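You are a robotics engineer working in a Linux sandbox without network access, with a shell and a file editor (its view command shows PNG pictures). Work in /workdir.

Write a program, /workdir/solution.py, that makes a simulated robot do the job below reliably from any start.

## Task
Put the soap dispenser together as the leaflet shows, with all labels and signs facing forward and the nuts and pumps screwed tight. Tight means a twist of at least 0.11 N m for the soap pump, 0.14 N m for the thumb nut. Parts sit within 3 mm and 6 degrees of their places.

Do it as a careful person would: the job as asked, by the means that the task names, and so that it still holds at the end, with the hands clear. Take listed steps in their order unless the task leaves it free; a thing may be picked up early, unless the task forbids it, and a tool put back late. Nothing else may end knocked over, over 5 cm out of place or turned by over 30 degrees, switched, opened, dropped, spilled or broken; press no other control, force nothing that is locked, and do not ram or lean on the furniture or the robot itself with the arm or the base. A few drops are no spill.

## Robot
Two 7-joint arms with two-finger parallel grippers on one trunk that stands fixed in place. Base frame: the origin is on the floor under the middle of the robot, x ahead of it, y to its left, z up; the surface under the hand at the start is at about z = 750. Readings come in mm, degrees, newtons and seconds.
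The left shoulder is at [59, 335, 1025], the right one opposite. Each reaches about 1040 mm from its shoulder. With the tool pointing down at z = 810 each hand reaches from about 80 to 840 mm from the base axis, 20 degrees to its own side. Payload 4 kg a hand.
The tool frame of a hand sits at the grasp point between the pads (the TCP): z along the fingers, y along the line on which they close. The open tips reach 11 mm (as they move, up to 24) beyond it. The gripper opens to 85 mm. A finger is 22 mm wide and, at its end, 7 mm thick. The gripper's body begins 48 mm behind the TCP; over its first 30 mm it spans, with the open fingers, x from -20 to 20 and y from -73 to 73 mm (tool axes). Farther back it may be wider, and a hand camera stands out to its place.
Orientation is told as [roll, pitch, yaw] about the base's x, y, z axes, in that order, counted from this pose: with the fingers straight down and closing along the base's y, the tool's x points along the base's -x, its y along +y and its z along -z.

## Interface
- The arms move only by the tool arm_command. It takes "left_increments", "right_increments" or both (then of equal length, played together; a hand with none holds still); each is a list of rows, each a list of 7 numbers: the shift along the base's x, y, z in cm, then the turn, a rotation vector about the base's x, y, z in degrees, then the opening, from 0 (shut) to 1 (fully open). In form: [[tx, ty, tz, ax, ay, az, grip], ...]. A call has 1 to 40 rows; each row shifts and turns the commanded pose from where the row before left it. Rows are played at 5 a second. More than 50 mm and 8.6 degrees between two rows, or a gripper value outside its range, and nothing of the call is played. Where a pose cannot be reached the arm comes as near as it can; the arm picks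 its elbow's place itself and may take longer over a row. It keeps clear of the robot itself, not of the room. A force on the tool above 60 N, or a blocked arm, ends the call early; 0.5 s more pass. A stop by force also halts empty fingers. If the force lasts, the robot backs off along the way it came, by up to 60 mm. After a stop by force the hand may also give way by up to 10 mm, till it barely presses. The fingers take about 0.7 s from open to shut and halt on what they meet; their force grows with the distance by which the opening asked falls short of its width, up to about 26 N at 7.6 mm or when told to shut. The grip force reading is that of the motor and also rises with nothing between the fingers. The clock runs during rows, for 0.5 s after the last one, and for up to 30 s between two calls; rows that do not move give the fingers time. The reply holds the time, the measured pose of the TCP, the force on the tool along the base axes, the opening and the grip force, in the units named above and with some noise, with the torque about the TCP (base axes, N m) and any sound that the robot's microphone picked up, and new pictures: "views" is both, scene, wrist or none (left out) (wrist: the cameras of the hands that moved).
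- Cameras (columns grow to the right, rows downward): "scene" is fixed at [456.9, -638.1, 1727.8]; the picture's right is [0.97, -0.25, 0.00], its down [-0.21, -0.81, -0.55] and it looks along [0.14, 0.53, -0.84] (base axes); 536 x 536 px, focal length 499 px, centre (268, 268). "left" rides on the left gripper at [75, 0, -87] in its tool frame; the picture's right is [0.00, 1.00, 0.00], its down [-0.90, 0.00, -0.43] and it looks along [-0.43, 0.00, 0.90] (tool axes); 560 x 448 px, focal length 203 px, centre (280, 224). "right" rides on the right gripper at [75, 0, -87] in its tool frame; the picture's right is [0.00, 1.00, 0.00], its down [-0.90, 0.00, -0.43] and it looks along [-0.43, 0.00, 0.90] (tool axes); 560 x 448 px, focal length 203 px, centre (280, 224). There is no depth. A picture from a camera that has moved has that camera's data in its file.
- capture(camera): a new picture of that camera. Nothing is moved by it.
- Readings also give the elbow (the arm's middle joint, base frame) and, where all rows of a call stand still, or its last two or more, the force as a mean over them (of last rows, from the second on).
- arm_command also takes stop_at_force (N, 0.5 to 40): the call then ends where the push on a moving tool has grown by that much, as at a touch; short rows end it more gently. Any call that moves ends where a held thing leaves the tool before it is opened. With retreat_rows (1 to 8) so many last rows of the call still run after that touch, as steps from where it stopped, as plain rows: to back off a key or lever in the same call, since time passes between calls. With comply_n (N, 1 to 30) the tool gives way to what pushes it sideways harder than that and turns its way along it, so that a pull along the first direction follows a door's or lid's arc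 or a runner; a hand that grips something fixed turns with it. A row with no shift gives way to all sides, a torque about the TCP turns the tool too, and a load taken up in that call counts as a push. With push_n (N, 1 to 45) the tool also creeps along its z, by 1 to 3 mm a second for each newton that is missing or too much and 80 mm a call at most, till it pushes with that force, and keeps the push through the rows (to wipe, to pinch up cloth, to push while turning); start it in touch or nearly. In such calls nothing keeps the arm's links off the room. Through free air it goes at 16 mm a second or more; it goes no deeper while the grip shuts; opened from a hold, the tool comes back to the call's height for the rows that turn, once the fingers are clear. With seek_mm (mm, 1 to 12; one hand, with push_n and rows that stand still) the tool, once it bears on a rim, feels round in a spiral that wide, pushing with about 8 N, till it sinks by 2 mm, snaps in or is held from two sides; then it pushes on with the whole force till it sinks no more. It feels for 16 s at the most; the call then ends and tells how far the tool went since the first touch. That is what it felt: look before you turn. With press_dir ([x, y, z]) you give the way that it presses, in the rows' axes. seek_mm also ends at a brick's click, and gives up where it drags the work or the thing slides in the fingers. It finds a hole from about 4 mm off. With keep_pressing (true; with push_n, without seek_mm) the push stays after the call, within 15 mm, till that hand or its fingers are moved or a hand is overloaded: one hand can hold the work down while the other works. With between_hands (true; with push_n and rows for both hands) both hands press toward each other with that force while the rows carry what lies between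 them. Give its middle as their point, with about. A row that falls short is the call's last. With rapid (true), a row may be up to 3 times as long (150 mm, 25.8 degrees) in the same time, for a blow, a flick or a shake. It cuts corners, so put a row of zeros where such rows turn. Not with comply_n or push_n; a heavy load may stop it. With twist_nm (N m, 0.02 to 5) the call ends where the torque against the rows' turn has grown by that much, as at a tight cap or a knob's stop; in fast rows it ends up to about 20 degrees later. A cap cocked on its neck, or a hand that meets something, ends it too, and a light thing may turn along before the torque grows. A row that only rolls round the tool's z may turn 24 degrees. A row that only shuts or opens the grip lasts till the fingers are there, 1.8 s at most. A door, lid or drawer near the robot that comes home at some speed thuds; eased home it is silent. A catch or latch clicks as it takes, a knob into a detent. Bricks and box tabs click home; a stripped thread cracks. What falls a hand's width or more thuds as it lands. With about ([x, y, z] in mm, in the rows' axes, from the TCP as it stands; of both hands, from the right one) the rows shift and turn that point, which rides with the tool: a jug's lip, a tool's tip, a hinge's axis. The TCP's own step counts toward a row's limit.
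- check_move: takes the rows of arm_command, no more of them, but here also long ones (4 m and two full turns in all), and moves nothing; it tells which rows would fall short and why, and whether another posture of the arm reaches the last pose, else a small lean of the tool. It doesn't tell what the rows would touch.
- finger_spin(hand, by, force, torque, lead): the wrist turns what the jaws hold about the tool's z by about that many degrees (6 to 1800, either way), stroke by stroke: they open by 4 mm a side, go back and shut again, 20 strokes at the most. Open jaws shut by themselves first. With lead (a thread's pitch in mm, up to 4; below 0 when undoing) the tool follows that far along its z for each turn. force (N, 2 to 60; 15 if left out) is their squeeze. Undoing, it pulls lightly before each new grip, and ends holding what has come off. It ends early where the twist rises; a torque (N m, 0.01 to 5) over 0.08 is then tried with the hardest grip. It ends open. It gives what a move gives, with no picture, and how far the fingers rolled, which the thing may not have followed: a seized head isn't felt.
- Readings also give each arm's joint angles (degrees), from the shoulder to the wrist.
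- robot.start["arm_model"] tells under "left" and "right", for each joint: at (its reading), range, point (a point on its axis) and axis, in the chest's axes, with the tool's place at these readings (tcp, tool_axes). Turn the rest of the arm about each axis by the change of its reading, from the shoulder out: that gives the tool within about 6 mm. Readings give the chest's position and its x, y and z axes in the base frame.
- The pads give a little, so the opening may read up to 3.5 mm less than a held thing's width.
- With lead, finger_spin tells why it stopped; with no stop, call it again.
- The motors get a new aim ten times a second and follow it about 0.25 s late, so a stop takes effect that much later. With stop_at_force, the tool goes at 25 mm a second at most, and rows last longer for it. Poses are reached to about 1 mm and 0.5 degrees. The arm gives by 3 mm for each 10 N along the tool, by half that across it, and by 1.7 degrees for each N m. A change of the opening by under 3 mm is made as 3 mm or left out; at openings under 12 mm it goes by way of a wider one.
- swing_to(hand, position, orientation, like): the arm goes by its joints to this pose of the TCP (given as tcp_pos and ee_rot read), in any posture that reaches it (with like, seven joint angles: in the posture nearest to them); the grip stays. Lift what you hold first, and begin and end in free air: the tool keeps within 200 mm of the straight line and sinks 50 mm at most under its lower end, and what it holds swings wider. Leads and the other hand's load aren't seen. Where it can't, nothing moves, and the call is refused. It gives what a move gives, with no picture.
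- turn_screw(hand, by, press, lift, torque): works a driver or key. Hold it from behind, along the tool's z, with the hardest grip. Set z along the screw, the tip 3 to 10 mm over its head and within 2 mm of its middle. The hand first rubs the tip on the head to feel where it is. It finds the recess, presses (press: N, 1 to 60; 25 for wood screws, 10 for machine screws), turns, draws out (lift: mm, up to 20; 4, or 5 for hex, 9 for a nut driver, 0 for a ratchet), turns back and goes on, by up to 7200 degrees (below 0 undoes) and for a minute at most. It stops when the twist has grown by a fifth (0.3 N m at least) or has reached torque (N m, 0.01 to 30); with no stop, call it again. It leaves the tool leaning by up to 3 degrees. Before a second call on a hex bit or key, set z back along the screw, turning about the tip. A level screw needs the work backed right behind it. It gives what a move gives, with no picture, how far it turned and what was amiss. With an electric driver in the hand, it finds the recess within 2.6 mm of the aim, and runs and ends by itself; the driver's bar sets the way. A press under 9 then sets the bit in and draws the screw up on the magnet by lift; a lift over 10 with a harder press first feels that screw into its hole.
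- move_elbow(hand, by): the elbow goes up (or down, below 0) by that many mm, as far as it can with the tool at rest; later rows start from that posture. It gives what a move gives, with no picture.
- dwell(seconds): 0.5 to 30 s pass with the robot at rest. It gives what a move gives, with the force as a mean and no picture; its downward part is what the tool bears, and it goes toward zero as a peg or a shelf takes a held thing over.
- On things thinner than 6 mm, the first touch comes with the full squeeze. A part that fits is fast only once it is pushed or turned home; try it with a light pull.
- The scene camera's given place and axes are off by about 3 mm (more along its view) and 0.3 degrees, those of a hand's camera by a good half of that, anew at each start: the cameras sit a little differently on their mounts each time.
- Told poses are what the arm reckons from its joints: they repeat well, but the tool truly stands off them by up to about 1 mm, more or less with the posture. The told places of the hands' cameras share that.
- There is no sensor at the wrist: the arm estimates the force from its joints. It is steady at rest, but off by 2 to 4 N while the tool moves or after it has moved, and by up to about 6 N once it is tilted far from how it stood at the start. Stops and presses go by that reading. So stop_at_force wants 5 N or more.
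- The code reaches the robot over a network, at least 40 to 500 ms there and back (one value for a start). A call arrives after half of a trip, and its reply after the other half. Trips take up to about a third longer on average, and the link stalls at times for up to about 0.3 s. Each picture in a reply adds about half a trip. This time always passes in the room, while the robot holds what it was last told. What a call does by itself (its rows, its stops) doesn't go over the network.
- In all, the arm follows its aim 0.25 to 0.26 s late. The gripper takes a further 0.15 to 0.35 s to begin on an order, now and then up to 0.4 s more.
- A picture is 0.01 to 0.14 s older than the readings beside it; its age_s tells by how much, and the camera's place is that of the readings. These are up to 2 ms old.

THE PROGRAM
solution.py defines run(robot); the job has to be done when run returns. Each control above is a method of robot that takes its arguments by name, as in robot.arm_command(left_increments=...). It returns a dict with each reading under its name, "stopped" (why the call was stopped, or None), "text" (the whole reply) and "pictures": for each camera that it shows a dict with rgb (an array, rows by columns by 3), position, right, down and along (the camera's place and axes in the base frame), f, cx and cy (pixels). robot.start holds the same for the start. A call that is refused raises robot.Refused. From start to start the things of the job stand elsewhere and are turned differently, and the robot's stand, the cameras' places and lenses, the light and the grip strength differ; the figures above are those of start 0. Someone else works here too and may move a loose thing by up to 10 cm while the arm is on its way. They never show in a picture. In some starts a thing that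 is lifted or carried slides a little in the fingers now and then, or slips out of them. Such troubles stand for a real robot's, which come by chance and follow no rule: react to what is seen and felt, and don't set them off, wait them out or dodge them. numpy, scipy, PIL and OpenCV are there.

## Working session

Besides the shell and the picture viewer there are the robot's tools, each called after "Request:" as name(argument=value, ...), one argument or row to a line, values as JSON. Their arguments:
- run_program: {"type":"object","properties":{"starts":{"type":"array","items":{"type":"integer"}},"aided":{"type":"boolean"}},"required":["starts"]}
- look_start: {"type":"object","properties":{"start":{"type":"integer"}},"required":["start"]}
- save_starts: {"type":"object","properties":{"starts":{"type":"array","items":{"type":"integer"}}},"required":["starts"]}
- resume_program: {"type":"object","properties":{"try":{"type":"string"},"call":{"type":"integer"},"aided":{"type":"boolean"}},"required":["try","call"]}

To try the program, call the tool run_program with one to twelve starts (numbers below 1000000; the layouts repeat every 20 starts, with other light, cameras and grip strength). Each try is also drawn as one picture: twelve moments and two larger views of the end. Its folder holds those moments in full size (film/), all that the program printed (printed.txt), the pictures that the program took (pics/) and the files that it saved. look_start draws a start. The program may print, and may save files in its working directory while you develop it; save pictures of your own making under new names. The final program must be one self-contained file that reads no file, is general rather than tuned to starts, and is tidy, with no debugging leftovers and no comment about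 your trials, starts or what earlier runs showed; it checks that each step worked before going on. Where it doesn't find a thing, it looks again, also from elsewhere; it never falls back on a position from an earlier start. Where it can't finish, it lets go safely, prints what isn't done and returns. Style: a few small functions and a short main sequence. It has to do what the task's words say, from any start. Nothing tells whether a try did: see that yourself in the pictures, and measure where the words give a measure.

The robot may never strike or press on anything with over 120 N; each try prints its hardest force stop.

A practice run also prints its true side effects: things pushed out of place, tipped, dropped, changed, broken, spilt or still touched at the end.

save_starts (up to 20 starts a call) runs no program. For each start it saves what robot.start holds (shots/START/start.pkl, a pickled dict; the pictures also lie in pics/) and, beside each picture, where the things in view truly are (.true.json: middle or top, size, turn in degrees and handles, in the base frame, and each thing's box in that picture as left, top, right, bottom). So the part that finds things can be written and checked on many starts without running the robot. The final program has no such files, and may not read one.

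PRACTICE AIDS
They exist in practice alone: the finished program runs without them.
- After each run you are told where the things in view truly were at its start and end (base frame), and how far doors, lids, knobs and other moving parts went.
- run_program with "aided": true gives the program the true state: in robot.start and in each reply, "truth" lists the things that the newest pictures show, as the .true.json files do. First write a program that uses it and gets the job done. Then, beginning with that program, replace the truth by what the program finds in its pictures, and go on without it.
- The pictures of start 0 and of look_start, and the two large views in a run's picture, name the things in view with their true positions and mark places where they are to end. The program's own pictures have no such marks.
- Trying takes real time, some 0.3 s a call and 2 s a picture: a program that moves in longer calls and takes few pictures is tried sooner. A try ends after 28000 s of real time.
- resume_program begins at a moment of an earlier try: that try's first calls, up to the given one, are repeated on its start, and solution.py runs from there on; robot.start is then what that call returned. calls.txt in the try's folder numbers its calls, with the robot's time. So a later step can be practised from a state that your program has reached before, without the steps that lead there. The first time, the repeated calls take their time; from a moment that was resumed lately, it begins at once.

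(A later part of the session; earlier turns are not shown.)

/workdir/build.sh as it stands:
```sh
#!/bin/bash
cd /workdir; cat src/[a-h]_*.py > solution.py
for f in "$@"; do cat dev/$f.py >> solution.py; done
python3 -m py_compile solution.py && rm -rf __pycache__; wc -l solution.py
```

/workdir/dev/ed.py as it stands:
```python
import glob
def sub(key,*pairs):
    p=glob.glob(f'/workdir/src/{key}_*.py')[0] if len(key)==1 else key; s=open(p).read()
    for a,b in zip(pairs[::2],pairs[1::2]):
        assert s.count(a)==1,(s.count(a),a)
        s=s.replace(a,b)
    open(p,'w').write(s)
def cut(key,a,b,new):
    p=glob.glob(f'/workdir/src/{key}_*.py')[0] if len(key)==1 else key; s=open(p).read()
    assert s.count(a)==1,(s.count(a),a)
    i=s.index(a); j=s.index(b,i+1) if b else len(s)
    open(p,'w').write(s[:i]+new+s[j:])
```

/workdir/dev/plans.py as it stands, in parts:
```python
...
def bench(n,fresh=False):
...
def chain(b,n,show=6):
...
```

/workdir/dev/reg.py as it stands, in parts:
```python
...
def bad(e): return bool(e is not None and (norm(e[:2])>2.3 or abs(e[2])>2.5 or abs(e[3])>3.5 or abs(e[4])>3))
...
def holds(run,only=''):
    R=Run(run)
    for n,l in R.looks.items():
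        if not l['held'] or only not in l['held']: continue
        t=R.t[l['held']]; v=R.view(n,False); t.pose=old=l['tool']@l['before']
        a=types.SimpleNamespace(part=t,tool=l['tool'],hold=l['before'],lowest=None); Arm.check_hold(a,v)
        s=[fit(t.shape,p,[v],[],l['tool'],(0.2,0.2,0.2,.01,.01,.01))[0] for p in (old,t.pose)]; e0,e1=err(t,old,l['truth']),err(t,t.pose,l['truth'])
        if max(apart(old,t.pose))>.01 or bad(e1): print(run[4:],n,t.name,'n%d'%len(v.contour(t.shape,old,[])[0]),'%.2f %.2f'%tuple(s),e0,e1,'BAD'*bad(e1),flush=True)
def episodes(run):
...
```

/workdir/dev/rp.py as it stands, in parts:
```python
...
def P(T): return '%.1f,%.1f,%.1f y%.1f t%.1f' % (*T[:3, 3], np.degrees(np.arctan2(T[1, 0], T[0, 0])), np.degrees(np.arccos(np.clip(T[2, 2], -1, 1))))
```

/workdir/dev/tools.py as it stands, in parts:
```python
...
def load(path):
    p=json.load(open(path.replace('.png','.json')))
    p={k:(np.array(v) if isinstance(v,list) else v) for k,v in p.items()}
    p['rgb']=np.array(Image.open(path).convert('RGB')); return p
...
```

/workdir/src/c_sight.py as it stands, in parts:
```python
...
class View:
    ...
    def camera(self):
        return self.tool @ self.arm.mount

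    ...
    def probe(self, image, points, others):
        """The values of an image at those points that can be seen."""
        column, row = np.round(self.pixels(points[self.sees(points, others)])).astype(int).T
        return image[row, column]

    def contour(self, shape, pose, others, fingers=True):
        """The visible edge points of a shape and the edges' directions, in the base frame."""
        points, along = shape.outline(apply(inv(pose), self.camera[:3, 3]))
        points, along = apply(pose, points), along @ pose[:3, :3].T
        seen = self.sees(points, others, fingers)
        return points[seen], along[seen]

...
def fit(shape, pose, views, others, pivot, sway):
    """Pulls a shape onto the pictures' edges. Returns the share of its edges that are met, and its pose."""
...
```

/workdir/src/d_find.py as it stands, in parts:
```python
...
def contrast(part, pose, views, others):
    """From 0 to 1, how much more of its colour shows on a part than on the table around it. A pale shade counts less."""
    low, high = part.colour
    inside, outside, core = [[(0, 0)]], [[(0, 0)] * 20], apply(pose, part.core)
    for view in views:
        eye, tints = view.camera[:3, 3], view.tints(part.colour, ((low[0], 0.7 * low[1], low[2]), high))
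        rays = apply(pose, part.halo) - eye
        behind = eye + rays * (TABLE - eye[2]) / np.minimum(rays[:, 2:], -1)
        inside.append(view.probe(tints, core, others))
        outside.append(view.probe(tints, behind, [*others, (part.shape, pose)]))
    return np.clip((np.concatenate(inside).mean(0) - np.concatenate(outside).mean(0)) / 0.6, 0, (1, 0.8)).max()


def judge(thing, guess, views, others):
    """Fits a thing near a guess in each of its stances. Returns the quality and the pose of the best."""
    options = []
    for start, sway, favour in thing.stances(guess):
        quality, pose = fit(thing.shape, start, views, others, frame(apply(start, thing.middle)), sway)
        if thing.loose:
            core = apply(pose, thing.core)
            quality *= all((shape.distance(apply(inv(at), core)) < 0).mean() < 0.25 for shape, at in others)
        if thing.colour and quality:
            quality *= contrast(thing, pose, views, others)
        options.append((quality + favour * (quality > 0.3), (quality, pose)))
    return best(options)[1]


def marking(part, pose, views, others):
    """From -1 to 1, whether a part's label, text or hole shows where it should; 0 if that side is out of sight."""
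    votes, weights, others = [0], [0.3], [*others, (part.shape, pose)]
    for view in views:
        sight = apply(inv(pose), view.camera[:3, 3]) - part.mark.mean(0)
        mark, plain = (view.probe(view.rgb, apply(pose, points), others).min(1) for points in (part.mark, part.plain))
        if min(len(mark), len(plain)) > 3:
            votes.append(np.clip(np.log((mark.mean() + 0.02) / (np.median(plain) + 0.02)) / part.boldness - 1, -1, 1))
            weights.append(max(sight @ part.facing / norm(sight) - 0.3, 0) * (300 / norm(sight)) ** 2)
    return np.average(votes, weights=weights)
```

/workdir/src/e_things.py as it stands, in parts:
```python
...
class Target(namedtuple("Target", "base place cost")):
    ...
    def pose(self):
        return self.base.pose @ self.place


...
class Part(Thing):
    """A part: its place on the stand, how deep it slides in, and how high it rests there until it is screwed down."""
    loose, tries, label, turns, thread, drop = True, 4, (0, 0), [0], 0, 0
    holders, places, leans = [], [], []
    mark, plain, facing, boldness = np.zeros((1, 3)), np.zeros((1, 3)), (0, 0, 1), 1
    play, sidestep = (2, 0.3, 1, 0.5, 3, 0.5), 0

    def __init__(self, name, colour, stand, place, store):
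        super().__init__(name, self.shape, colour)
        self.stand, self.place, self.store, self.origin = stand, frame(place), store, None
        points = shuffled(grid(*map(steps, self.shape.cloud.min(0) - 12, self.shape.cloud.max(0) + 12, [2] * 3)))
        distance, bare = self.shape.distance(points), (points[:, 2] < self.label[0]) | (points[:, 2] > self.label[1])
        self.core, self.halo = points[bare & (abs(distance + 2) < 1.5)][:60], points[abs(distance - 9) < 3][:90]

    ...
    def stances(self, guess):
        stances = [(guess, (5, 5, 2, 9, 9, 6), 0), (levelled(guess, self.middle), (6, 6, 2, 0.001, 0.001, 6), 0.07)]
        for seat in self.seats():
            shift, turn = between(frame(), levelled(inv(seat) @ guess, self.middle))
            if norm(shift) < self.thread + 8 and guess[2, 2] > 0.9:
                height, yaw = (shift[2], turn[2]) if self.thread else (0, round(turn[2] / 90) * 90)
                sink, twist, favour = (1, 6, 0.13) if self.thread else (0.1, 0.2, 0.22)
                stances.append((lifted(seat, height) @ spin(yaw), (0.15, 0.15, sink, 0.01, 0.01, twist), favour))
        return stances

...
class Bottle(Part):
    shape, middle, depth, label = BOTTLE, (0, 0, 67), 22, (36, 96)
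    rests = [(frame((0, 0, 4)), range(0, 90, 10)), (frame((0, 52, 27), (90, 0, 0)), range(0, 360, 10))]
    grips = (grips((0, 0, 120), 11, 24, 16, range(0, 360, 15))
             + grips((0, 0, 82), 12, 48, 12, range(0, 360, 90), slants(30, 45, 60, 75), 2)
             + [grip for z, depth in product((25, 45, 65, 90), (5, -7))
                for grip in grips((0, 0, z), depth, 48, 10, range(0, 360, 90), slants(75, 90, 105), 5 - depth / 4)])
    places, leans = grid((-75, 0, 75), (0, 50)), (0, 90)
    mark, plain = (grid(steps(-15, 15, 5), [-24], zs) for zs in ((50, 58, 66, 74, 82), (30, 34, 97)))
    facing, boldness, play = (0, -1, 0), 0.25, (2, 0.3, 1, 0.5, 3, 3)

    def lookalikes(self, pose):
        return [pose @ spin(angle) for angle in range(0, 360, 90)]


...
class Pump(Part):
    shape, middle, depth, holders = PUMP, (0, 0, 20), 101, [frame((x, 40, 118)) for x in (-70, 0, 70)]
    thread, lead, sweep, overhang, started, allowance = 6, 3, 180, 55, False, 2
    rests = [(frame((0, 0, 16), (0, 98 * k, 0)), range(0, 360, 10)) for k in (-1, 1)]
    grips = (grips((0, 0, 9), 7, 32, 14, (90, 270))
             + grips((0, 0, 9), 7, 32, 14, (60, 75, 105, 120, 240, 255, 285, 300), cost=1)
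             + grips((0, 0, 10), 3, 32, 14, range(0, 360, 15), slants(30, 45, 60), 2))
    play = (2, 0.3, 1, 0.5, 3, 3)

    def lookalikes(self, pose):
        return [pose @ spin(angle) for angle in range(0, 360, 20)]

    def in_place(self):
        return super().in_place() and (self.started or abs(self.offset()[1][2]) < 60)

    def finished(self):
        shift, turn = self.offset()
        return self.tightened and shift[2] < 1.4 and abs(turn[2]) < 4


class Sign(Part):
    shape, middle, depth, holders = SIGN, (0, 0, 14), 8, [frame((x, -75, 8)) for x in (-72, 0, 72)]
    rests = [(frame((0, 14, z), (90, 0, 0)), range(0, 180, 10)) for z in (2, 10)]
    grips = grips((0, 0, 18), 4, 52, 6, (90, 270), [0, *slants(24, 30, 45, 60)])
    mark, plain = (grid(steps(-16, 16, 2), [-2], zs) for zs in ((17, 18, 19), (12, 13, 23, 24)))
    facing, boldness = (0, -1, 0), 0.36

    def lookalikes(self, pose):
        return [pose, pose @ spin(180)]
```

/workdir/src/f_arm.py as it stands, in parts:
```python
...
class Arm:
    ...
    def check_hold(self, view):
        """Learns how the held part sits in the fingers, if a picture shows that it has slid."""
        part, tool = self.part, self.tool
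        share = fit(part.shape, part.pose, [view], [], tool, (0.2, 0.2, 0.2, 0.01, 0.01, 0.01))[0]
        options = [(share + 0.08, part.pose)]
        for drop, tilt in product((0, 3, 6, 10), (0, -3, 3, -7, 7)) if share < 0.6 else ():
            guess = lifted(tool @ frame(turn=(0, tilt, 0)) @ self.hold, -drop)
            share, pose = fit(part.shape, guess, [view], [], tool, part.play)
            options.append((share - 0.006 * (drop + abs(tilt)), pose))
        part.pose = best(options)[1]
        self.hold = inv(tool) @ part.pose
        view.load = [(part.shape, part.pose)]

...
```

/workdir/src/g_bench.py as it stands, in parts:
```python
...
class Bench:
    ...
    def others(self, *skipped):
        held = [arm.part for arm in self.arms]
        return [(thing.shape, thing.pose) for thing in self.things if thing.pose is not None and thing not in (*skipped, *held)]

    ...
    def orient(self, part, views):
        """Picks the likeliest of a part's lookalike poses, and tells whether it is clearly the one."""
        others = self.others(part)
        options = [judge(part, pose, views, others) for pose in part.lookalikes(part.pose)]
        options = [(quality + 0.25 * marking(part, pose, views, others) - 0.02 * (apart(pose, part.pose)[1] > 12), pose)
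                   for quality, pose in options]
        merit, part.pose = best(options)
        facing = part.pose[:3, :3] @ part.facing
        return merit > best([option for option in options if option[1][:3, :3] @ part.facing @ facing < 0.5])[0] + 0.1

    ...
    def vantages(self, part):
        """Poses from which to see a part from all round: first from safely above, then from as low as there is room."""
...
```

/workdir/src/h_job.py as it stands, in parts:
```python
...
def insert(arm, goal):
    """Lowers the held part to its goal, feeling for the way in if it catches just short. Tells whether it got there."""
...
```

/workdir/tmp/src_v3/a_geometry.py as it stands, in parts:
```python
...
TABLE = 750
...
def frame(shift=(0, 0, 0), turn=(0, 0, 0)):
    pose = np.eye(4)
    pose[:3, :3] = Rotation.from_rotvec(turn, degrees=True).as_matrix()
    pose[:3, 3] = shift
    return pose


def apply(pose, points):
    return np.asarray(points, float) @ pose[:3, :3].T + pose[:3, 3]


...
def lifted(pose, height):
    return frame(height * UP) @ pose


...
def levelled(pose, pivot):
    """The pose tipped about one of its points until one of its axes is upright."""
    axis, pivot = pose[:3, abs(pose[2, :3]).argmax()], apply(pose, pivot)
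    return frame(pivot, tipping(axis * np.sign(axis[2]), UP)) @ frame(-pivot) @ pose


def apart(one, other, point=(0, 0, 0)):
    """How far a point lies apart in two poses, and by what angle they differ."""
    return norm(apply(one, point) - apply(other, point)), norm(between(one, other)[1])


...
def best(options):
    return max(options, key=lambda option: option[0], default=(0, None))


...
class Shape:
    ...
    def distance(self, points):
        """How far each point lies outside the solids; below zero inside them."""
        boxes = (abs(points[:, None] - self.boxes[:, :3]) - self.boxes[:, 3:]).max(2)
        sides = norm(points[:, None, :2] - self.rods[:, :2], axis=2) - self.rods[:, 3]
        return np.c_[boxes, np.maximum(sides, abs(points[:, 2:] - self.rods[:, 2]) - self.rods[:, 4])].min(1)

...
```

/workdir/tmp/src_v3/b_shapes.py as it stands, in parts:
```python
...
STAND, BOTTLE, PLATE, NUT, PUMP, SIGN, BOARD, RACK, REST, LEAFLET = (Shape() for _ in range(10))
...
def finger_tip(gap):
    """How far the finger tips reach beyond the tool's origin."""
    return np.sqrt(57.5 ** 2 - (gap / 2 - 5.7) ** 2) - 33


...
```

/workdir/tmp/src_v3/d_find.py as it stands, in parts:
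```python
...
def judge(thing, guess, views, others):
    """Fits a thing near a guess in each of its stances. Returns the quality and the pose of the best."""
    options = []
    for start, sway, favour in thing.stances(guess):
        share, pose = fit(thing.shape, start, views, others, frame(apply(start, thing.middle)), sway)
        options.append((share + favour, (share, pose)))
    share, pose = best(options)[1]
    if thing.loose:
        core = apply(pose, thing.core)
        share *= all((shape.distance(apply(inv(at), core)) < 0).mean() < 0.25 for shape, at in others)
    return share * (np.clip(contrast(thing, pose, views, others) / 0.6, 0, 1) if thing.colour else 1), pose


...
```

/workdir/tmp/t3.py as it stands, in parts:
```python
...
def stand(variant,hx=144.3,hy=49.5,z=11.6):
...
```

```bash
cd /workdir && (OMP_NUM_THREADS=1 python3 dev/reg.py find '' 034_start{0,2,4} > tmp/f1.txt & OMP_NUM_THREADS=1 python3 dev/reg.py find '' 034_start{5,11,16} > tmp/f2.txt; wait; cat tmp/f1.txt tmp/f2.txt | cut -c1-140)
```

```text
start0 381 right thumb nut 2 v q0.74 [ 0.9 -1.5 -4.   0.   4. ] [-0.4  1.1 -2.2  0.   4. ] BAD
start0 383 right thumb nut 3 v q0.76 [ 0.9 -1.5 -4.   0.   4. ] [-0.6  1.5 -1.5  0.   4. ] BAD
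start0 386 right thumb nut 4 v q0.67 [ 0.9 -1.5 -4.   0.   4. ] [-0.6  1.2 -1.1  0.   4. ] BAD
start0 390 right thumb nut 1 v q0.78 [ 0.   0.  -0.9  0.  -1.5] [ 0.  -0.3 -0.8  0.  -3.5] BAD
start0 393 right thumb nut 2 v q0.70 [ 0.   0.  -0.9  0.  -1.5] [ 0.1 -0.4 -0.1  0.   4. ] BAD
start0 398 right thumb nut 2 v q0.76 [ 0.1 -0.5  0.1  0.   4. ] [ 0.3 -0.6 -1.   0.   4. ] BAD
start0 400 right thumb nut 3 v q0.76 [ 0.1 -0.5  0.1  0.   4. ] [ 0.4 -0.5 -1.1  0.   4. ] BAD
start0 403 right thumb nut 1 v q0.81 [ 0.1 -0.5 -1.   0.  -2.1] [-0.2  0.1 -1.1  0.  -3.9] BAD
start0 406 right thumb nut 2 v q0.75 [ 0.1 -0.5 -1.   0.  -2.1] [ 0.   0.1 -0.7  0.  -3.8] BAD
034_start0 9 of 58
034_start2 0 of 139
start4 230 left thumb nut 2 v q0.39 [0.  0.4 1.3 0.  0.3] [-0.1  0.3  0.6  0.   0. ] 
start4 232 left thumb nut 3 v q0.46 [0.  0.4 1.3 0.  0.3] [0.8 0.9 0.4 0.  0. ] 
start4 707 shampoo sign 1 v q0.47 [-0.   1.  -0.1  0.   0. ] [-0.1  1.   0.  -0.   0. ] 
start4 765 shampoo sign 3 v q0.39 [-0.6 -0.  -0.6 -0.1  0.2] [-0.6  0.   0.   0.   0. ] 
start4 768 shampoo sign 4 v q0.40 [-0.6 -0.  -0.6 -0.1  0.2] [-0.5 -0.  -0.   0.   0. ] 
start4 772 shampoo sign 5 v q0.44 [-0.6 -0.  -0.6 -0.1  0.2] [-0.4 -0.  -0.1  0.   0. ] 
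start4 851 conditioner sign 2 v q0.61 [ 2.4  1.1 -2.3  0.1  0.1] [ 0.4 -3.8 -1.1  0.6  0. ] BAD
034_start4 7 of 123
start5 367 right thumb nut 2 v q0.00 [ 42.5  89.8 129.6   0.  -85.6] [ 42.6  87.9 129.4   0.  -82.3] BAD
start5 369 right thumb nut 3 v q0.00 [ 42.5  89.8 129.6   0.  -85.6] [ 41.8  89.8 132.4   0.  -82. ] BAD
start5 372 right thumb nut 1 v q0.85 [-0.1  0.3 -0.3  0.  -2.6] [ 0.2  0.1 -0.4  0.  -5.3] BAD
start5 375 right thumb nut 2 v q0.88 [-0.1  0.3 -0.3  0.  -2.6] [ 0.1  0.1 -0.1  0.  -4.7] BAD
start5 395 right thumb nut 2 v q0.70 [ 0.   7.1  5.5  0.  35. ] [-0.1  0.7  3.8  0.   0. ] BAD
034_start5 5 of 108
start11 291 body wash pump 6 v q0.49 [ 0.4  0.8 -0.8  0.5  0. ] [ 0.4  0.8 -1.   0.7  0. ] 
start11 291 shampoo sign 6 v q0.50 [-0.3  0.8 -0.   0.   0. ] [-0.3  0.8 -0.  -0.   0. ] 
start11 291 conditioner sign 6 v q0.47 [-0.2  0.8 -0.   0.   0. ] [-0.2  0.8 -0.   0.   0. ] 
start11 338 left thumb nut 2 v q0.67 [ 0.3  0.5 -1.2  0.  90. ] [ 0.1  1.1 -0.9  0.  79.2] BAD
start11 847 shampoo sign 2 v q0.49 [-0.5  0.8 -0.  -0.1  0. ] [-0.5  0.8 -0.  -0.1  0. ] 
start11 862 shampoo sign 1 v q0.76 [0.1 0.4 0.  0.1 0. ] [-2.8 -2.  -0.3 -3.1 11.7] BAD
start11 883 shampoo sign 1 v q0.72 [ 0.   0.3 -0.1  0.   0. ] [-2.9 -1.9 -0.3 -3.7 12.3] BAD
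start11 908 shampoo sign 1 v q0.78 [-0.   0.4 -0.   0.1  0. ] [-2.7  0.9 -1.1  0.8  9.4] BAD
start11 928 shampoo sign 2 v q0.62 [-0.4  0.7 -0.3  0.   0.1] [-2.4  1.1 -0.2  2.2  0. ] BAD
start11 930 shampoo sign 3 v q0.49 [-0.4  0.7 -0.3  0.   0.1] [-0.6  0.5 -0.   0.3  0. ] 
start11 950 shampoo sign 2 v q0.33 [-0.5  1.9 -0.9  0.2  0. ] [ 0.1 -0.  -0.  -0.1  0. ] 
start11 959 conditioner sign 2 v q0.46 [-0.6  0.3 -0.  -0.   0. ] [-0.6  0.3 -0.  -0.   0. ] 
start11 998 conditioner sign 2 v q0.40 [-0.4  0.3 -0.4  0.   0. ] [-0.6  0.6 -0.   0.2  0. ] 
start11 1018 conditioner sign 2 v q0.44 [-0.2  1.1  0.2 -0.1  0. ] [-1.1  1.6  0.1 -0.1  0. ] 
start11 1022 conditioner sign 2 v q0.00 [-0.9  1.8  0.2  0.2  0. ] [-0.9  1.8  0.2  0.2  0. ] 
start11 1026 conditioner sign 2 v q0.00 [-0.9  1.8  0.2  0.2  0. ] [-0.9  1.8  0.2  0.2  0. ] 
start11 1030 conditioner sign 2 v q0.00 [-0.9  1.8  0.2  0.2  0. ] [-0.9  1.8  0.2  0.2  0. ] 
start11 1034 conditioner sign 2 v q0.00 [-0.9  1.8  0.2  0.2  0. ] [-0.9  1.8  0.2  0.2  0. ] 
start11 1038 conditioner sign 2 v q0.00 [-0.9  1.8  0.2  0.2  0. ] [-0.9  1.8  0.2  0.2  0. ] 
start11 1048 conditioner sign 2 v q0.00 [-0.9  1.8  0.2  0.2  0. ] [-0.9  1.8  0.2  0.2  0. ] 
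start11 1052 conditioner sign 2 v q0.00 [-0.9  1.8  0.2  0.2  0. ] [-0.9  1.8  0.2  0.2  0. ] 
start11 1056 conditioner sign 2 v q0.00 [-0.9  1.8  0.2  0.2  0. ] [-0.9  1.8  0.2  0.2  0. ] 
start11 1060 conditioner sign 2 v q0.37 [-0.9  1.8  0.2  0.2  0. ] [-0.8  0.6 -0.   0.3  0. ] 
start11 1064 conditioner sign 2 v q0.00 [-0.9  1.8  0.2  0.2  0. ] [-0.9  1.8  0.2  0.2  0. ] 
start11 1068 conditioner sign 2 v q0.44 [-0.9  1.8  0.2  0.2  0. ] [-0.7  0.6  0.   0.3  0. ] 
start11 1076 conditioner sign 4 v q0.49 [-0.9  1.8  0.2  0.2  0. ] [-0.1 -0.1 -0.   0.1  0. ] 
start11 1078 conditioner sign 5 v q0.49 [-0.9  1.8  0.2  0.2  0. ] [-0.1 -0.1 -0.   0.1  0. ] 
start11 1081 conditioner sign 6 v q0.47 [-0.9  1.8  0.2  0.2  0. ] [-0.  -0.1 -0.   0.   0. ] 
start11 1087 conditioner sign 7 v q0.49 [-0.9  1.8  0.2  0.2  0. ] [-0.1 -0.  -0.   0.1  0. ] 
start11 1108 conditioner sign 2 v q0.43 [0.1 1.5 0.1 0.  0. ] [-0.6  1.5 -0.   0.   0. ] 
start11 1112 conditioner sign 2 v q0.00 [-0.7  1.8  0.1  0.3  0. ] [-0.7  1.8  0.1  0.3  0. ] 
start11 1116 conditioner sign 2 v q0.00 [-0.7  1.8  0.1  0.3  0. ] [-0.7  1.8  0.1  0.3  0. ] 
start11 1120 conditioner sign 2 v q0.00 [-0.7  1.8  0.1  0.3  0. ] [-0.7  1.8  0.1  0.3  0. ] 
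start11 1124 conditioner sign 2 v q0.00 [-0.7  1.8  0.1  0.3  0. ] [-0.7  1.8  0.1  0.3  0. ] 
start11 1128 conditioner sign 2 v q0.00 [-0.7  1.8  0.1  0.3  0. ] [-0.7  1.8  0.1  0.3  0. ] 
start11 1132 conditioner sign 2 v q0.48 [-0.7  1.8  0.1  0.3  0. ] [-0.7  0.6  0.   0.3  0. ] 
start11 1138 conditioner sign 2 v q0.00 [-0.7  1.8  0.1  0.3  0. ] [-0.7  1.8  0.1  0.3  0. ] 
start11 1142 conditioner sign 2 v q0.00 [-0.7  1.8  0.1  0.3  0. ] [-0.7  1.8  0.1  0.3  0. ] 
start11 1146 conditioner sign 2 v q0.00 [-0.7  1.8  0.1  0.3  0. ] [-0.7  1.8  0.1  0.3  0. ] 
start11 1150 conditioner sign 2 v q0.37 [-0.7  1.8  0.1  0.3  0. ] [-0.6  0.5 -0.   0.3  0. ] 
start11 1154 conditioner sign 2 v q0.00 [-0.7  1.8  0.1  0.3  0. ] [-0.7  1.8  0.1  0.3  0. ] 
start11 1158 conditioner sign 2 v q0.47 [-0.7  1.8  0.1  0.3  0. ] [-0.5  0.5 -0.   0.3  0. ] 
start11 1166 conditioner sign 4 v q0.43 [-0.7  1.8  0.1  0.3  0. ] [ 0.  -0.1 -0.  -0.1  0. ] 
start11 1168 conditioner sign 5 v q0.44 [-0.7  1.8  0.1  0.3  0. ] [-0.1 -0.1 -0.   0.   0. ] 
start11 1171 conditioner sign 6 v q0.46 [-0.7  1.8  0.1  0.3  0. ] [-0.  -0.1 -0.  -0.   0. ] 
start11 1177 conditioner sign 7 v q0.49 [-0.7  1.8  0.1  0.3  0. ] [-0.2 -0.  -0.   0.   0. ] 
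start11 1198 conditioner sign 2 v q0.31 [ 0.2  1.4  0.4 -0.2  0. ] [-0.1  0.3  0.6  5.5  0. ] BAD
start11 1202 conditioner sign 2 v q0.00 [-0.8  1.7  0.4  0.1  0. ] [-0.8  1.7  0.4  0.1  0. ] 
start11 1206 conditioner sign 2 v q0.00 [-0.8  1.7  0.4  0.1  0. ] [-0.8  1.7  0.4  0.1  0. ] 
start11 1210 conditioner sign 2 v q0.00 [-0.8  1.7  0.4  0.1  0. ] [-0.8  1.7  0.4  0.1  0. ] 
start11 1214 conditioner sign 2 v q0.08 [-0.8  1.7  0.4  0.1  0. ] [-0.7  0.5  0.   0.2  0. ] 
start11 1218 conditioner sign 2 v q0.00 [-0.8  1.7  0.4  0.1  0. ] [-0.8  1.7  0.4  0.1  0. ] 
start11 1222 conditioner sign 2 v q0.64 [-0.8  1.7  0.4  0.1  0. ] [0.5 3.  0.4 1.  0. ] BAD
start11 1228 conditioner sign 2 v q0.00 [-0.8  1.7  0.4  0.1  0. ] [-0.8  1.7  0.4  0.1  0. ] 
start11 1232 conditioner sign 2 v q0.00 [-0.8  1.7  0.4  0.1  0. ] [-0.8  1.7  0.4  0.1  0. ] 
start11 1236 conditioner sign 2 v q0.00 [-0.8  1.7  0.4  0.1  0. ] [-0.8  1.7  0.4  0.1  0. ] 
start11 1240 conditioner sign 2 v q0.39 [-0.8  1.7  0.4  0.1  0. ] [-0.7  0.5 -0.   0.2  0. ] 
start11 1244 conditioner sign 2 v q0.00 [-0.8  1.7  0.4  0.1  0. ] [-0.8  1.7  0.4  0.1  0. ] 
start11 1287 body wash sign 3 v q0.48 [-0.8  0.  -0.6  0.1  0.2] [-0.9  0.3 -0.   0.1  0. ] 
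034_start11 59 of 179
start16 104 conditioner refill 3 v q0.77 [-0.4 -0.3 -1.2  0.3  0.1] [ 1.3 -2.2  0.6  0.1  0. ] BAD
start16 107 conditioner refill 4 v q0.80 [-0.4 -0.3 -1.2  0.3  0.1] [ 1.2 -2.3  0.7  0.2  0. ] BAD
start16 111 conditioner refill 5 v q0.81 [-0.4 -0.3 -1.2  0.3  0.1] [ 1.2 -2.2  0.7  0.2  0. ] BAD
start16 115 conditioner refill 6 v q0.80 [-0.4 -0.3 -1.2  0.3  0.1] [ 1.  -2.2  0.7  0.2  0. ] BAD
start16 139 body wash refill 1 v q0.85 [-0.6  0.4 -0.8  0.5  0. ] [ 2.  -1.2  0.5  0.5  0. ] BAD
start16 142 body wash refill 2 v q0.81 [-0.6  0.4 -0.8  0.5  0. ] [ 1.8 -1.4  1.5  0.4  0. ] BAD
start16 829 conditioner sign 1 v q0.69 [-0.5  0.4 -1.   0.1  0. ] [-2.7  1.6 -0.3  0.6  0. ] BAD
start16 832 conditioner sign 2 v q0.70 [-0.5  0.4 -1.   0.1  0. ] [ 0.5 -0.5  0.5  1.3 12.5] BAD
034_start16 8 of 98
```

```bash
cd /workdir && cat > tmp/d4.py <<'E'
import sys; sys.path.insert(0,'/workdir/dev')
from reg import *
def con(part,pose,views,others):
    low, high = part.colour
    inside, outside, core = [[(0, 0)]], [[(0, 0)] * 20], apply(pose, part.core)
    for view in views:
        eye, tints = view.camera[:3, 3], view.tints(part.colour, ((low[0], 0.7 * low[1], low[2]), high))
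        rays = apply(pose, part.halo) - eye
        behind = eye + rays * (TABLE - eye[2]) / np.minimum(rays[:, 2:], -1)
        inside.append(view.probe(tints, core, others)); outside.append(view.probe(tints, behind, [*others, (part.shape, pose)]))
    return np.concatenate(inside).mean(0) - np.concatenate(outside).mean(0)
D=[]
for s in sys.argv[1:]:
    for R,b,t,L in episodes(f'034_start{s}'):
        if t.shape is not SIGN or len(L)!=2 or (s=='11' and 1020<L[-1]<1250): continue
        V=[R.view(n) for n in L]; truth=sum((R.looks[n]['truth'] for n in L),[])
        signs=[p for p in b.parts if p.shape is SIGN]
        for u in signs:
            O=b.others(*signs)
            for k,seat in enumerate([u.store.pose@h for h in u.holders]+[b.stand.pose@u.place]):
                if norm(seat[:3,3]-t.pose[:3,3])>100: continue
                n=sum(len(v.contour(SIGN,seat,O)[0]) for v in V)
                if n<30: continue
                there=[w['name'] for w in truth if 'sign' in w['name'] and norm(apply(seat,(0,0,14))-w['centre'])<6]
                sh,p=fit(SIGN,seat,V,O,frame(apply(seat,u.middle)),(.15,.15,.1,.01,.01,.2))
                D.append((s,L[-1],u.name[:4],k==3,'own' if u.name in there else 'other' if there else 'empty',n,sh,*con(u,p,V,O)))
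pickle.dump(D,open('tmp/d4_%s.pkl'%sys.argv[1],'wb'))
E
export OMP_NUM_THREADS=1; python3 tmp/d4.py 2 4 5 & python3 tmp/d4.py 11 16; wait; python3 - <<'E'
import pickle,numpy as np
np.set_printoptions(precision=2,suppress=True)
D=pickle.load(open('/workdir/tmp/d4_2.pkl','rb'))+pickle.load(open('/workdir/tmp/d4_11.pkl','rb'))
for st in (False,True):
  for kind in ('own','empty','other'):
    for c in ('sham','cond','body'):
        A=np.array([d[6:] for d in D if d[2]==c and d[3]==st and d[4]==kind])
        if len(A): print('stand' if st else 'board',kind,c,len(A),*[np.percentile(A[:,k],[0,50,100]) for k in range(3)])
E
```

```text
board own sham 18 [0.38 0.63 0.88] [0.54 0.85 0.99] [0.54 0.92 0.99]
board own cond 30 [0.21 0.69 0.81] [0.61 0.89 0.99] [0.82 0.96 0.99]
board own body 38 [0.41 0.75 0.89] [0.88 0.99 0.99] [0.91 0.99 0.99]
board empty sham 32 [0.06 0.36 0.6 ] [0. 0. 0.] [0. 0. 0.]
board empty cond 32 [0.06 0.36 0.6 ] [0.   0.02 0.11] [0.06 0.3  0.42]
board empty body 32 [0.06 0.36 0.6 ] [0. 0. 0.] [0.   0.   0.01]
board other sham 68 [0.21 0.72 0.89] [0. 0. 0.] [0. 0. 0.]
board other cond 56 [0.38 0.72 0.89] [0. 0. 0.] [0. 0. 0.]
board other body 48 [0.21 0.69 0.88] [0. 0. 0.] [0. 0. 0.]
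stand own sham 59 [0.21 0.48 0.79] [0.71 0.94 0.99] [0.82 0.98 0.99]
stand own cond 49 [0.27 0.54 0.82] [0.02 0.27 0.83] [0.28 0.86 0.99]
stand own body 42 [0.25 0.46 0.74] [0.78 0.98 0.99] [0.82 0.98 0.99]
stand empty cond 6 [0.31 0.42 0.56] [0. 0. 0.] [0. 0. 0.]
stand empty body 6 [0.2  0.3  0.59] [0. 0. 0.] [0. 0. 0.]
```

```bash
cd /workdir && python3 - <<'E'
import sys; sys.path.insert(0,'dev')
from ed import *
sub('d','''    return np.clip((np.concatenate(inside).mean(0) - np.concatenate(outside).mean(0)) / 0.6, 0, (1, 0.8)).max()''',
'''    return np.clip((np.concatenate(inside).mean(0) - np.concatenate(outside).mean(0) - (0, 0.25)).max() / 0.6, 0, 1)''')
cut('d','''        quality, pose = fit(thing.shape, start''','def marking','''        share, pose = fit(thing.shape, start, views, others, frame(apply(start, thing.middle)), sway)
        inside = thing.loose and any((shape.distance(apply(inv(at) @ pose, thing.core)) < 0).mean() > 0.25 for shape, at in others)
        options.append((0 if inside else (share + favour) * (contrast(thing, pose, views, others) if thing.colour else 1), pose))
    return best(options)


''')
sub('e','''(5, 5, 2, 9, 9, 6), 0), (levelled(guess, self.middle), (6, 6, 2, 0.001, 0.001, 6), 0.07)]''','''(5, 5, 2, 9, 9, 6), -0.07), (levelled(guess, self.middle), (6, 6, 2, 0.001, 0.001, 6), 0)]''',
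'''(1, 6, 0.13) if self.thread else (0.1, 0.2, 0.22)''','''(1, 6, 0.06) if self.thread else (0.1, 0.2, self.snug)''',
'''    play, sidestep = (2, 0.3, 1, 0.5, 3, 0.5), 0''','''    twist, sidestep, snug = 0.5, 0, 0.1''',
'''    facing, boldness, play = (0, -1, 0), 0.25, (2, 0.3, 1, 0.5, 3, 3)''','''    facing, boldness, twist = (0, -1, 0), 0.25, 3''',
'''    play = (2, 0.3, 1, 0.5, 3, 3)
''','''    twist = 3
''',
'''    facing, boldness = (0, -1, 0), 0.36''','''    facing, boldness, snug = (0, -1, 0), 0.36, 0.25''')
cut('f','''        part, tool = self.part, self.tool
''','''        part.pose = best''','''        part, pads = self.part, self.tool @ frame((0, 0, finger_tip(self.gap) - 6))
        share = fit(part.shape, part.pose, [view], [], pads, (0.2, 0.2, 0.2, 0.01, 0.01, 0.01))[0]
        options = [(share + 1.5 / np.sqrt(len(view.contour(part.shape, part.pose, [])[0]) + 15), part.pose)]
        for drop, tilt in product((0, 3, 6, 10), (0, -3, 3, -7, 7)) if share < 0.6 else ():
            guess = lifted(pads @ frame(turn=(0, tilt, 0)) @ inv(pads) @ part.pose, -drop)
            share, pose = fit(part.shape, guess, [view], [], pads, (1, 0.3, 1, 0.5, 3, part.twist))
            options.append((share - 0.006 * (drop + abs(tilt)), pose))
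''')
sub('f','self.hold = inv(tool) @ part.pose','self.hold = inv(self.tool) @ part.pose')
sub('dev/reg.py',"lowest=None)","gap=l['gap'])","if max(apart(old,t.pose))>.01 or bad(e1)","if max(apart(old,t.pose))>.01 or bad(e1) or max(apart(l['hold'],l['before']))>.01")
E
export OMP_NUM_THREADS=1;  python3 dev/reg.py hold '' 034_start{0,2,4,5,11,16} | cut -c1-150 | grep -v "nut n2[234]" & python3 dev/reg.py find 'sign' 034_start{2,4,5,16,11} | grep -v "q0.00" > tmp/f1.txt; wait; cut -c1-140 tmp/f1.txt
```

```text
start4 150 body wash refill n120 0.50 0.78 [0.7 0.6 1.4 0.4 0.2] [ 0.5  0.9 -1.3 -0.1  0.3] 
start4 752 shampoo sign n73 0.57 0.57 [ 0.1  1.2 -0.3 -0.1  0.1] [ 0.1  1.2 -0.3 -0.1  0.1] 
start4 789 shampoo sign n73 0.57 0.57 [-0.4  0.9  0.4  0.2  0.2] [-0.4  0.9  0.4  0.2  0.2] 
start4 840 conditioner sign n73 0.59 0.83 [ 0.5  0.1  0.1 -0.3  0. ] [ 2.1  0.1 -1.8 -0.4  1.3] 
start4 921 body wash sign n75 0.47 0.73 [-1.8  1.3  2.4 -0.3 -1.9] [-0.1  0.7  0.3 -0.4  1.6] 
start5 179 lock plate n146 0.46 0.79 [-0.1 -0.2 -0.9 -0.3 -4.7] [-0.1 -0.1 -0.7 -0.2 -0.3] 
start5 536 shampoo pump n52 0.51 0.51 [ 1.1 -0.9  0.1  4.5 -0.9] [ 1.1 -0.9  0.1  4.5 -0.9] BAD
start5 618 conditioner pump n50 0.53 0.53 [ 1.4 -1.3 -1.1  6.  -0.9] [ 1.4 -1.3 -1.1  6.  -0.9] BAD
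start5 621 conditioner pump n50 0.50 0.50 [ 1.1 -1.  -1.1  6.5 -0.9] [ 1.1 -1.  -1.1  6.5 -0.9] BAD
start5 700 body wash pump n50 0.55 0.55 [ 1.3  0.5 -0.1  0.6 -0.9] [ 1.3  0.5 -0.1  0.6 -0.9] 
start5 890 body wash sign n73 0.52 0.73 [ 0.4 -0.4 -0.3 -0.4  0.3] [ 1.6 -0.4 -0.4 -0.4  0.5] 
start5 923 body wash sign n75 0.28 0.78 [-2.  -1.2  4.4 -0.4 -1.8] [-0.5 -1.   0.9 -0.4  2. ] 
start11 115 conditioner refill n126 0.51 0.87 [-0.4 -0.3  5.5 -0.1  0. ] [-0.5  0.1 -0.3  0.1  0.1] 
start11 204 lock plate n182 0.39 0.73 [-0.   1.3  5.4  0.2  0.2] [0.1 1.6 0.6 0.2 0.2] 
start11 213 lock plate n156 0.54 0.69 [ 0.   1.8 -0.1  0.2 -3.6] [-0.3  1.5  0.1  0.5 -1.9] 
start11 217 lock plate n160 0.61 0.73 [-0.5  1.2  0.1  0.2 -1.8] [-0.6  1.1 -0.  -0.2  0.2] 
start11 251 lock plate n179 0.40 0.74 [-0.9  0.6  4.   0.2  0.2] [-0.4  1.2  0.1 -0.   0.1] 
start11 317 lock plate n168 0.28 0.74 [0.  0.9 6.  0.  0.2] [ 0.2  0.9 -0.4  0.   0.3] 
start11 691 conditioner pump n74 0.60 0.70 [-1.7  0.2 -0.8  6.9  0.2] [-2.1  0.7 -0.3  6.1  1.1] BAD
start11 694 conditioner pump n47 0.63 0.63 [-1.7  0.8 -0.6  5.9 -0.9] [-1.7  0.8 -0.6  5.9 -0.9] BAD
start11 699 conditioner pump n47 0.65 0.65 [-1.2  0.7  0.2  5.9 -0.9] [-1.2  0.7  0.2  5.9 -0.9] BAD
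start11 702 conditioner pump n47 0.63 0.63 [-1.9  1.  -0.5  5.9 -0.9] [-1.9  1.  -0.5  5.9 -0.9] BAD
start11 783 body wash pump n96 0.56 0.68 [-0.2  0.2  0.1  0.3 -0.8] [-1.4  1.1  0.5  0.5  1.4] 
start11 987 conditioner sign n73 0.54 0.54 [-0.8  0.  -1.   0.3  0.3] [-0.8  0.  -1.   0.3  0.3] 
start11 1274 body wash sign n75 0.40 0.69 [-0.   0.2  1.7  0.   0. ] [-0.8  0.2 -0.7  0.1  0.9] 
start11 1311 body wash sign n75 0.20 0.64 [-0.7  0.7  4.   0.3  0.2] [-0.4  0.5  0.5  0.3  1.3] 
start16 52 shampoo refill n141 0.48 0.91 [-0.3 -0.2 -1.5 10.6  0.2] [-0.6 -0.  -1.5  1.1  0.2] 
start16 151 body wash refill n30 0.15 0.15 [ 0.1 -1.8  2.9 -0.3  0.2] [ 0.1 -1.8  2.9 -0.3  0.2] BAD
start16 628 conditioner pump n47 0.55 0.55 [ 1.9 -1.3  2.1  0.4  0.2] [ 1.9 -1.3  2.1  0.4  0.2] BAD
start16 838 conditioner sign n73 0.42 0.42 [-3.2 -1.7  0.5  0.2 -0.7] [-3.2 -1.7  0.5  0.2 -0.7] BAD
034_start2 0 of 70
start4 851 conditioner sign 2 v q0.61 [ 2.4  1.1 -2.3  0.1  0.1] [ 0.4 -3.8 -1.1  0.6  0. ] BAD
034_start4 1 of 58
034_start5 0 of 42
start16 829 conditioner sign 1 v q0.69 [-0.5  0.4 -1.   0.1  0. ] [-2.7  1.6 -0.3  0.6  0. ] BAD
start16 832 conditioner sign 2 v q0.63 [-0.5  0.4 -1.   0.1  0. ] [ 0.5 -0.5  0.5  1.3 12.5] BAD
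034_start16 2 of 37
start11 908 shampoo sign 1 v q0.71 [-0.   0.4 -0.   0.1  0. ] [-2.7  0.9 -1.1  0.8  9.4] BAD
start11 1022 conditioner sign 2 v q-0.00 [-0.9  1.8  0.2  0.2  0. ] [-0.9  1.8  0.2  0.2  0. ] 
start11 1026 conditioner sign 2 v q-0.00 [-0.9  1.8  0.2  0.2  0. ] [-0.9  1.8  0.2  0.2  0. ] 
start11 1030 conditioner sign 2 v q-0.00 [-0.9  1.8  0.2  0.2  0. ] [-0.9  1.8  0.2  0.2  0. ] 
start11 1034 conditioner sign 2 v q0.05 [-0.9  1.8  0.2  0.2  0. ] [-0.8  0.6 -0.   0.3  0. ] 
start11 1038 conditioner sign 2 v q-0.00 [-0.9  1.8  0.2  0.2  0. ] [-0.9  1.8  0.2  0.2  0. ] 
start11 1048 conditioner sign 2 v q-0.00 [-0.9  1.8  0.2  0.2  0. ] [-0.9  1.8  0.2  0.2  0. ] 
start11 1052 conditioner sign 2 v q-0.00 [-0.9  1.8  0.2  0.2  0. ] [-0.9  1.8  0.2  0.2  0. ] 
start11 1056 conditioner sign 2 v q-0.00 [-0.9  1.8  0.2  0.2  0. ] [-0.9  1.8  0.2  0.2  0. ] 
start11 1064 conditioner sign 2 v q-0.00 [-0.9  1.8  0.2  0.2  0. ] [-0.9  1.8  0.2  0.2  0. ] 
start11 1068 conditioner sign 2 v q0.43 [-0.9  1.8  0.2  0.2  0. ] [-0.7  0.6  0.   0.3  0. ] 
start11 1108 conditioner sign 2 v q0.35 [0.1 1.5 0.1 0.  0. ] [ 0.2  0.2 -0.  -0.   0. ] 
start11 1112 conditioner sign 2 v q-0.00 [-0.7  1.8  0.1  0.3  0. ] [-0.7  1.8  0.1  0.3  0. ] 
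start11 1116 conditioner sign 2 v q-0.00 [-0.7  1.8  0.1  0.3  0. ] [-0.7  1.8  0.1  0.3  0. ] 
start11 1120 conditioner sign 2 v q-0.00 [-0.7  1.8  0.1  0.3  0. ] [-0.7  1.8  0.1  0.3  0. ] 
start11 1128 conditioner sign 2 v q-0.00 [-0.7  1.8  0.1  0.3  0. ] [-0.7  1.8  0.1  0.3  0. ] 
start11 1138 conditioner sign 2 v q-0.00 [-0.7  1.8  0.1  0.3  0. ] [-0.7  1.8  0.1  0.3  0. ] 
start11 1142 conditioner sign 2 v q-0.00 [-0.7  1.8  0.1  0.3  0. ] [-0.7  1.8  0.1  0.3  0. ] 
start11 1146 conditioner sign 2 v q-0.00 [-0.7  1.8  0.1  0.3  0. ] [-0.7  1.8  0.1  0.3  0. ] 
start11 1154 conditioner sign 2 v q-0.00 [-0.7  1.8  0.1  0.3  0. ] [-0.7  1.8  0.1  0.3  0. ] 
start11 1198 conditioner sign 2 v q0.44 [ 0.2  1.4  0.4 -0.2  0. ] [ 0.3  0.2 -0.  -0.   0. ] 
start11 1202 conditioner sign 2 v q-0.00 [-0.8  1.7  0.4  0.1  0. ] [-0.8  1.7  0.4  0.1  0. ] 
start11 1206 conditioner sign 2 v q-0.00 [-0.8  1.7  0.4  0.1  0. ] [-0.8  1.7  0.4  0.1  0. ] 
start11 1210 conditioner sign 2 v q-0.00 [-0.8  1.7  0.4  0.1  0. ] [-0.8  1.7  0.4  0.1  0. ] 
start11 1214 conditioner sign 2 v q0.05 [-0.8  1.7  0.4  0.1  0. ] [-0.7  0.5  0.   0.2  0. ] 
start11 1218 conditioner sign 2 v q-0.00 [-0.8  1.7  0.4  0.1  0. ] [-0.8  1.7  0.4  0.1  0. ] 
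start11 1228 conditioner sign 2 v q-0.00 [-0.8  1.7  0.4  0.1  0. ] [-0.8  1.7  0.4  0.1  0. ] 
start11 1232 conditioner sign 2 v q-0.00 [-0.8  1.7  0.4  0.1  0. ] [-0.8  1.7  0.4  0.1  0. ] 
start11 1236 conditioner sign 2 v q-0.00 [-0.8  1.7  0.4  0.1  0. ] [-0.8  1.7  0.4  0.1  0. ] 
start11 1244 conditioner sign 2 v q-0.00 [-0.8  1.7  0.4  0.1  0. ] [-0.8  1.7  0.4  0.1  0. ] 
034_start11 31 of 98
```

```bash
cd /workdir && sed -i 's/(1, 0.3, 1, 0.5, 3, part.twist)/(1.5, 0.3, 1, 0.5, 3, part.twist)/' src/f_arm.py && cat > tmp/d5.py <<'E'
import sys; sys.path.insert(0,'/workdir/dev')
from plans import *
for n in map(int,sys.argv[1:]):
    b=bench(n); first=[len(list(b.vantages(p))) for p in b.parts if p.pose is not None]; out=[]
    for p in b.parts:
        p.pose=b.stand.pose@p.place; out.append(len(list(b.vantages(p))))
    print(n,P(b.stand.pose),''.join(map(str,first)),''.join(map(str,out)),flush=True)
    chain(bench(n),n,8)
E
export OMP_NUM_THREADS=1; python3 tmp/d5.py {20..29} > tmp/f1.txt & python3 tmp/d5.py {30..39} > tmp/f2.txt; wait; cat tmp/f1.txt tmp/f2.txt | cut -c1-170
```

```text
20 540.3,-48.5,750.0 y-130.8 t0.0 888877888888 888888888556
20 left thumb nut right grip 5.5 room 1.5 1.5 strain 0.1 0.5 -> stand lean [-22.9  -19.38] [ -0.44 -30.  ] -125.0,16.0,132.5 y180.0 t0.0 1.9s
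20 right thumb nut right grip 2.8 room 3.5 1.5 strain 1.1 0.8 -> pump board lean [9.05 3.51] [ 28.69 -27.88] 72.8,-62.8,14.3 y-134.3 t35.0 1.0s
21 471.3,-116.2,750.0 y92.2 t0.0 888887888888 888888888666
21 right thumb nut right grip 4.8 room 1.5 1.5 strain 0.4 0.2 -> stand lean [12.97  7.54] [-12.7   -7.98] 125.0,16.0,132.5 y90.0 t0.0 2.0s
22 405.8,-10.6,750.0 y-102.4 t0.0 888886888888 888888888566
22 body wash refill left grip 5.8 room 0.5 0.5 strain 0.9 1.1 -> refill board lean [ 0.47 14.99] [-75.   -0.3] 0.0,50.0,8.0 y90.0 t0.0 0.9s
22 right thumb nut right grip 5.5 room 1.5 1.5 strain 0.7 0.0 -> stand lean [10.73 28.01] [-29.28  -6.54] 125.0,16.0,132.5 y-135.0 t0.0 3.1s
22 shampoo sign left grip 0.0 room 3.5 3.5 strain 0.6 1.8 -> refill board lean [0. 0.] [0. 0.] 0.0,-75.0,8.0 y180.0 t0.0 0.2s
23 375.8,-68.2,750.0 y-123.2 t0.0 888888888788 888888888555
24 429.8,54.9,750.0 y-112.3 t0.0 888877888888 888888888555
24 shampoo refill right grip 10.5 room 6.5 1.5 strain 1.2 0.2 -> stand lean [14.1  12.63] [-28.47 -69.39] -70.0,16.0,12.0 y0.0 t0.0 0.4s
24 shampoo sign left grip 0.0 room 3.5 3.5 strain 0.3 1.9 -> refill board lean [0. 0.] [ 0. -0.] 0.0,-75.0,8.0 y180.0 t0.0 0.3s
25 448.8,-37.8,750.0 y-81.0 t0.0 888887888868 888888888655
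25 right thumb nut left grip 7.0 room 6.5 1.5 strain 1.2 0.9 -> stand lean [ 11.09 -58.97] [ 19.52 -56.74] 125.0,16.0,132.5 y90.0 t0.0 2.8s
26 425.8,-33.8,750.0 y-134.9 t0.0 888888888888 888888888556
26 shampoo refill left grip 8.2 room 6.5 1.5 strain 0.1 1.8 -> refill board lean [0. 0.] [-63.57 -63.71] 75.0,0.0,8.0 y135.0 t0.0 1.6s
26 right thumb nut right grip 7.8 room 31.5 1.5 strain 0.2 0.4 -> pump board lean [-8.93  2.86] [-39.21 -10.81] 66.0,-60.0,14.3 y89.6 t35.0 0.4s
26 shampoo sign left grip 0.0 room 3.5 3.5 strain 0.3 1.7 -> refill board lean [0. 0.] [-0. -0.] 0.0,-75.0,8.0 y180.0 t0.0 0.2s
27 406.8,-61.6,750.0 y95.5 t0.0 888888888888 888888888666
28 453.0,-28.5,750.0 y99.6 t0.0 888888888888 888888888666
29 488.2,-112.9,750.0 y61.2 t0.0 888888888788 888888888666
30 386.9,-97.4,750.0 y-88.6 t0.0 888868888888 888888888675
30 left thumb nut left grip 6.2 room 3.5 1.5 strain 0.7 0.8 -> stand lean [-44.34   7.66] [ 26.72 -36.21] -125.0,16.0,132.5 y-135.0 t0.0 2.4s
30 right thumb nut right grip 2.8 room 3.5 1.5 strain 1.2 0.0 -> pump board lean [14.96  1.03] [40.    0.02] 74.0,-60.0,14.3 y-90.0 t35.0 1.0s
31 329.3,-74.5,750.0 y-138.2 t0.0 888887888788 888888888666
31 left thumb nut right grip 4.8 room 1.5 1.5 strain 0.8 0.1 -> stand lean [-2.62 14.77] [ -9.27 -11.79] -125.0,16.0,132.5 y-90.0 t0.0 2.0s
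31 right thumb nut right grip 5.5 room 3.5 1.5 strain 0.9 0.1 -> stand lean [-23.24 -18.98] [-17.98  24.02] 125.0,16.0,132.5 y45.0 t0.0 3.0s
32 361.5,-35.0,750.0 y90.8 t0.0 888888888888 888888888666
32 shampoo refill right grip 10.5 room 1.5 1.5 strain 0.0 0.0 -> refill board lean [15.    0.22] [75.  -0.2] 75.0,50.0,8.0 y90.0 t0.0 1.6s
32 right thumb nut right grip 8.5 room 3.5 1.5 strain 1.3 1.8 -> pump board lean [-10.    -0.15] [ 52.76 -17.57] 74.0,-60.0,14.3 y-90.0 t35.0 0.8s
33 556.9,-23.3,750.0 y-88.4 t0.0 888878888878 888888888555
33 left thumb nut right grip 4.8 room 1.5 1.5 strain 1.0 1.0 -> stand lean [ 5.18 14.08] [ -4.75 -14.23] -125.0,16.0,132.5 y-90.0 t0.0 2.3s
33 shampoo sign left grip 1.2 room 31.5 3.5 strain 0.1 1.0 -> refill board lean [-0.58 23.99] [  0.01 -24.  ] 0.0,-75.0,8.0 y180.0 t0.0 0.3s
34 493.1,-58.2,750.0 y-51.4 t0.0 888888888788 888888888555
35 387.9,-95.7,750.0 y105.1 t0.0 888887888888 888888888666
35 right thumb nut right grip 5.5 room 1.5 1.5 strain 0.0 0.0 -> stand lean [ 28.09 -10.53] [22.94 19.33] 125.0,16.0,132.5 y-45.0 t0.0 1.6s
36 527.1,-120.3,750.0 y-78.0 t0.0 888886888888 888888888555
36 body wash refill left grip 3.5 room 1.5 3.5 strain 0.4 0.3 -> stand lean [-29.95  -1.66] [-29.34  -6.26] 70.0,16.0,12.0 y0.0 t0.0 0.6s
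36 right thumb nut right grip 4.8 room 6.5 1.5 strain 0.9 0.2 -> stand lean [-0.03 15.  ] [-14.67  -3.13] 125.0,16.0,132.5 y180.0 t0.0 1.9s
37 333.1,-16.9,750.0 y-60.6 t0.0 888888888888 888888888655
37 shampoo sign left grip 0.0 room 3.5 3.5 strain 2.1 1.1 -> refill board lean [0. 0.] [ 0. -0.] 0.0,-75.0,8.0 y180.0 t0.0 0.2s
37 body wash sign left grip 0.0 room 1.5 1.5 strain 1.0 1.7 -> refill board lean [0. 0.] [ 0. -0.] 72.0,-75.0,8.0 y180.0 t0.0 0.8s
38 439.9,35.5,750.0 y-117.6 t0.0 888887888878 888888888556
38 right thumb nut right grip 4.8 room 1.5 1.5 strain 0.4 0.0 -> stand lean [ 7.08 13.22] [ 3.27 14.64] 125.0,16.0,132.5 y135.0 t0.0 3.1s
38 shampoo sign left grip 0.0 room 3.5 3.5 strain 0.3 1.9 -> refill board lean [0. 0.] [-0. -0.] 0.0,-75.0,8.0 y180.0 t0.0 0.2s
39 469.0,-5.3,750.0 y-87.8 t0.0 888875888888 888888888555
39 left thumb nut right grip 5.5 room 1.5 1.5 strain 0.2 0.3 -> stand lean [-25.86 -15.21] [ -6.66 -29.25] -125.0,16.0,132.5 y135.0 t0.0 2.8s
39 right thumb nut right grip 5.5 room 1.5 1.5 strain 0.8 0.0 -> stand lean [14.84 26.07] [28.66  8.86] 125.0,16.0,132.5 y45.0 t0.0 2.3s
39 shampoo sign left grip 0.0 room 3.5 3.5 strain 0.3 1.7 -> refill board lean [0. 0.] [ 0. -0.] 0.0,-75.0,8.0 y180.0 t0.0 0.2s
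```

```bash
cd /workdir && ./build.sh debug
```

```text
1322 solution.py
```

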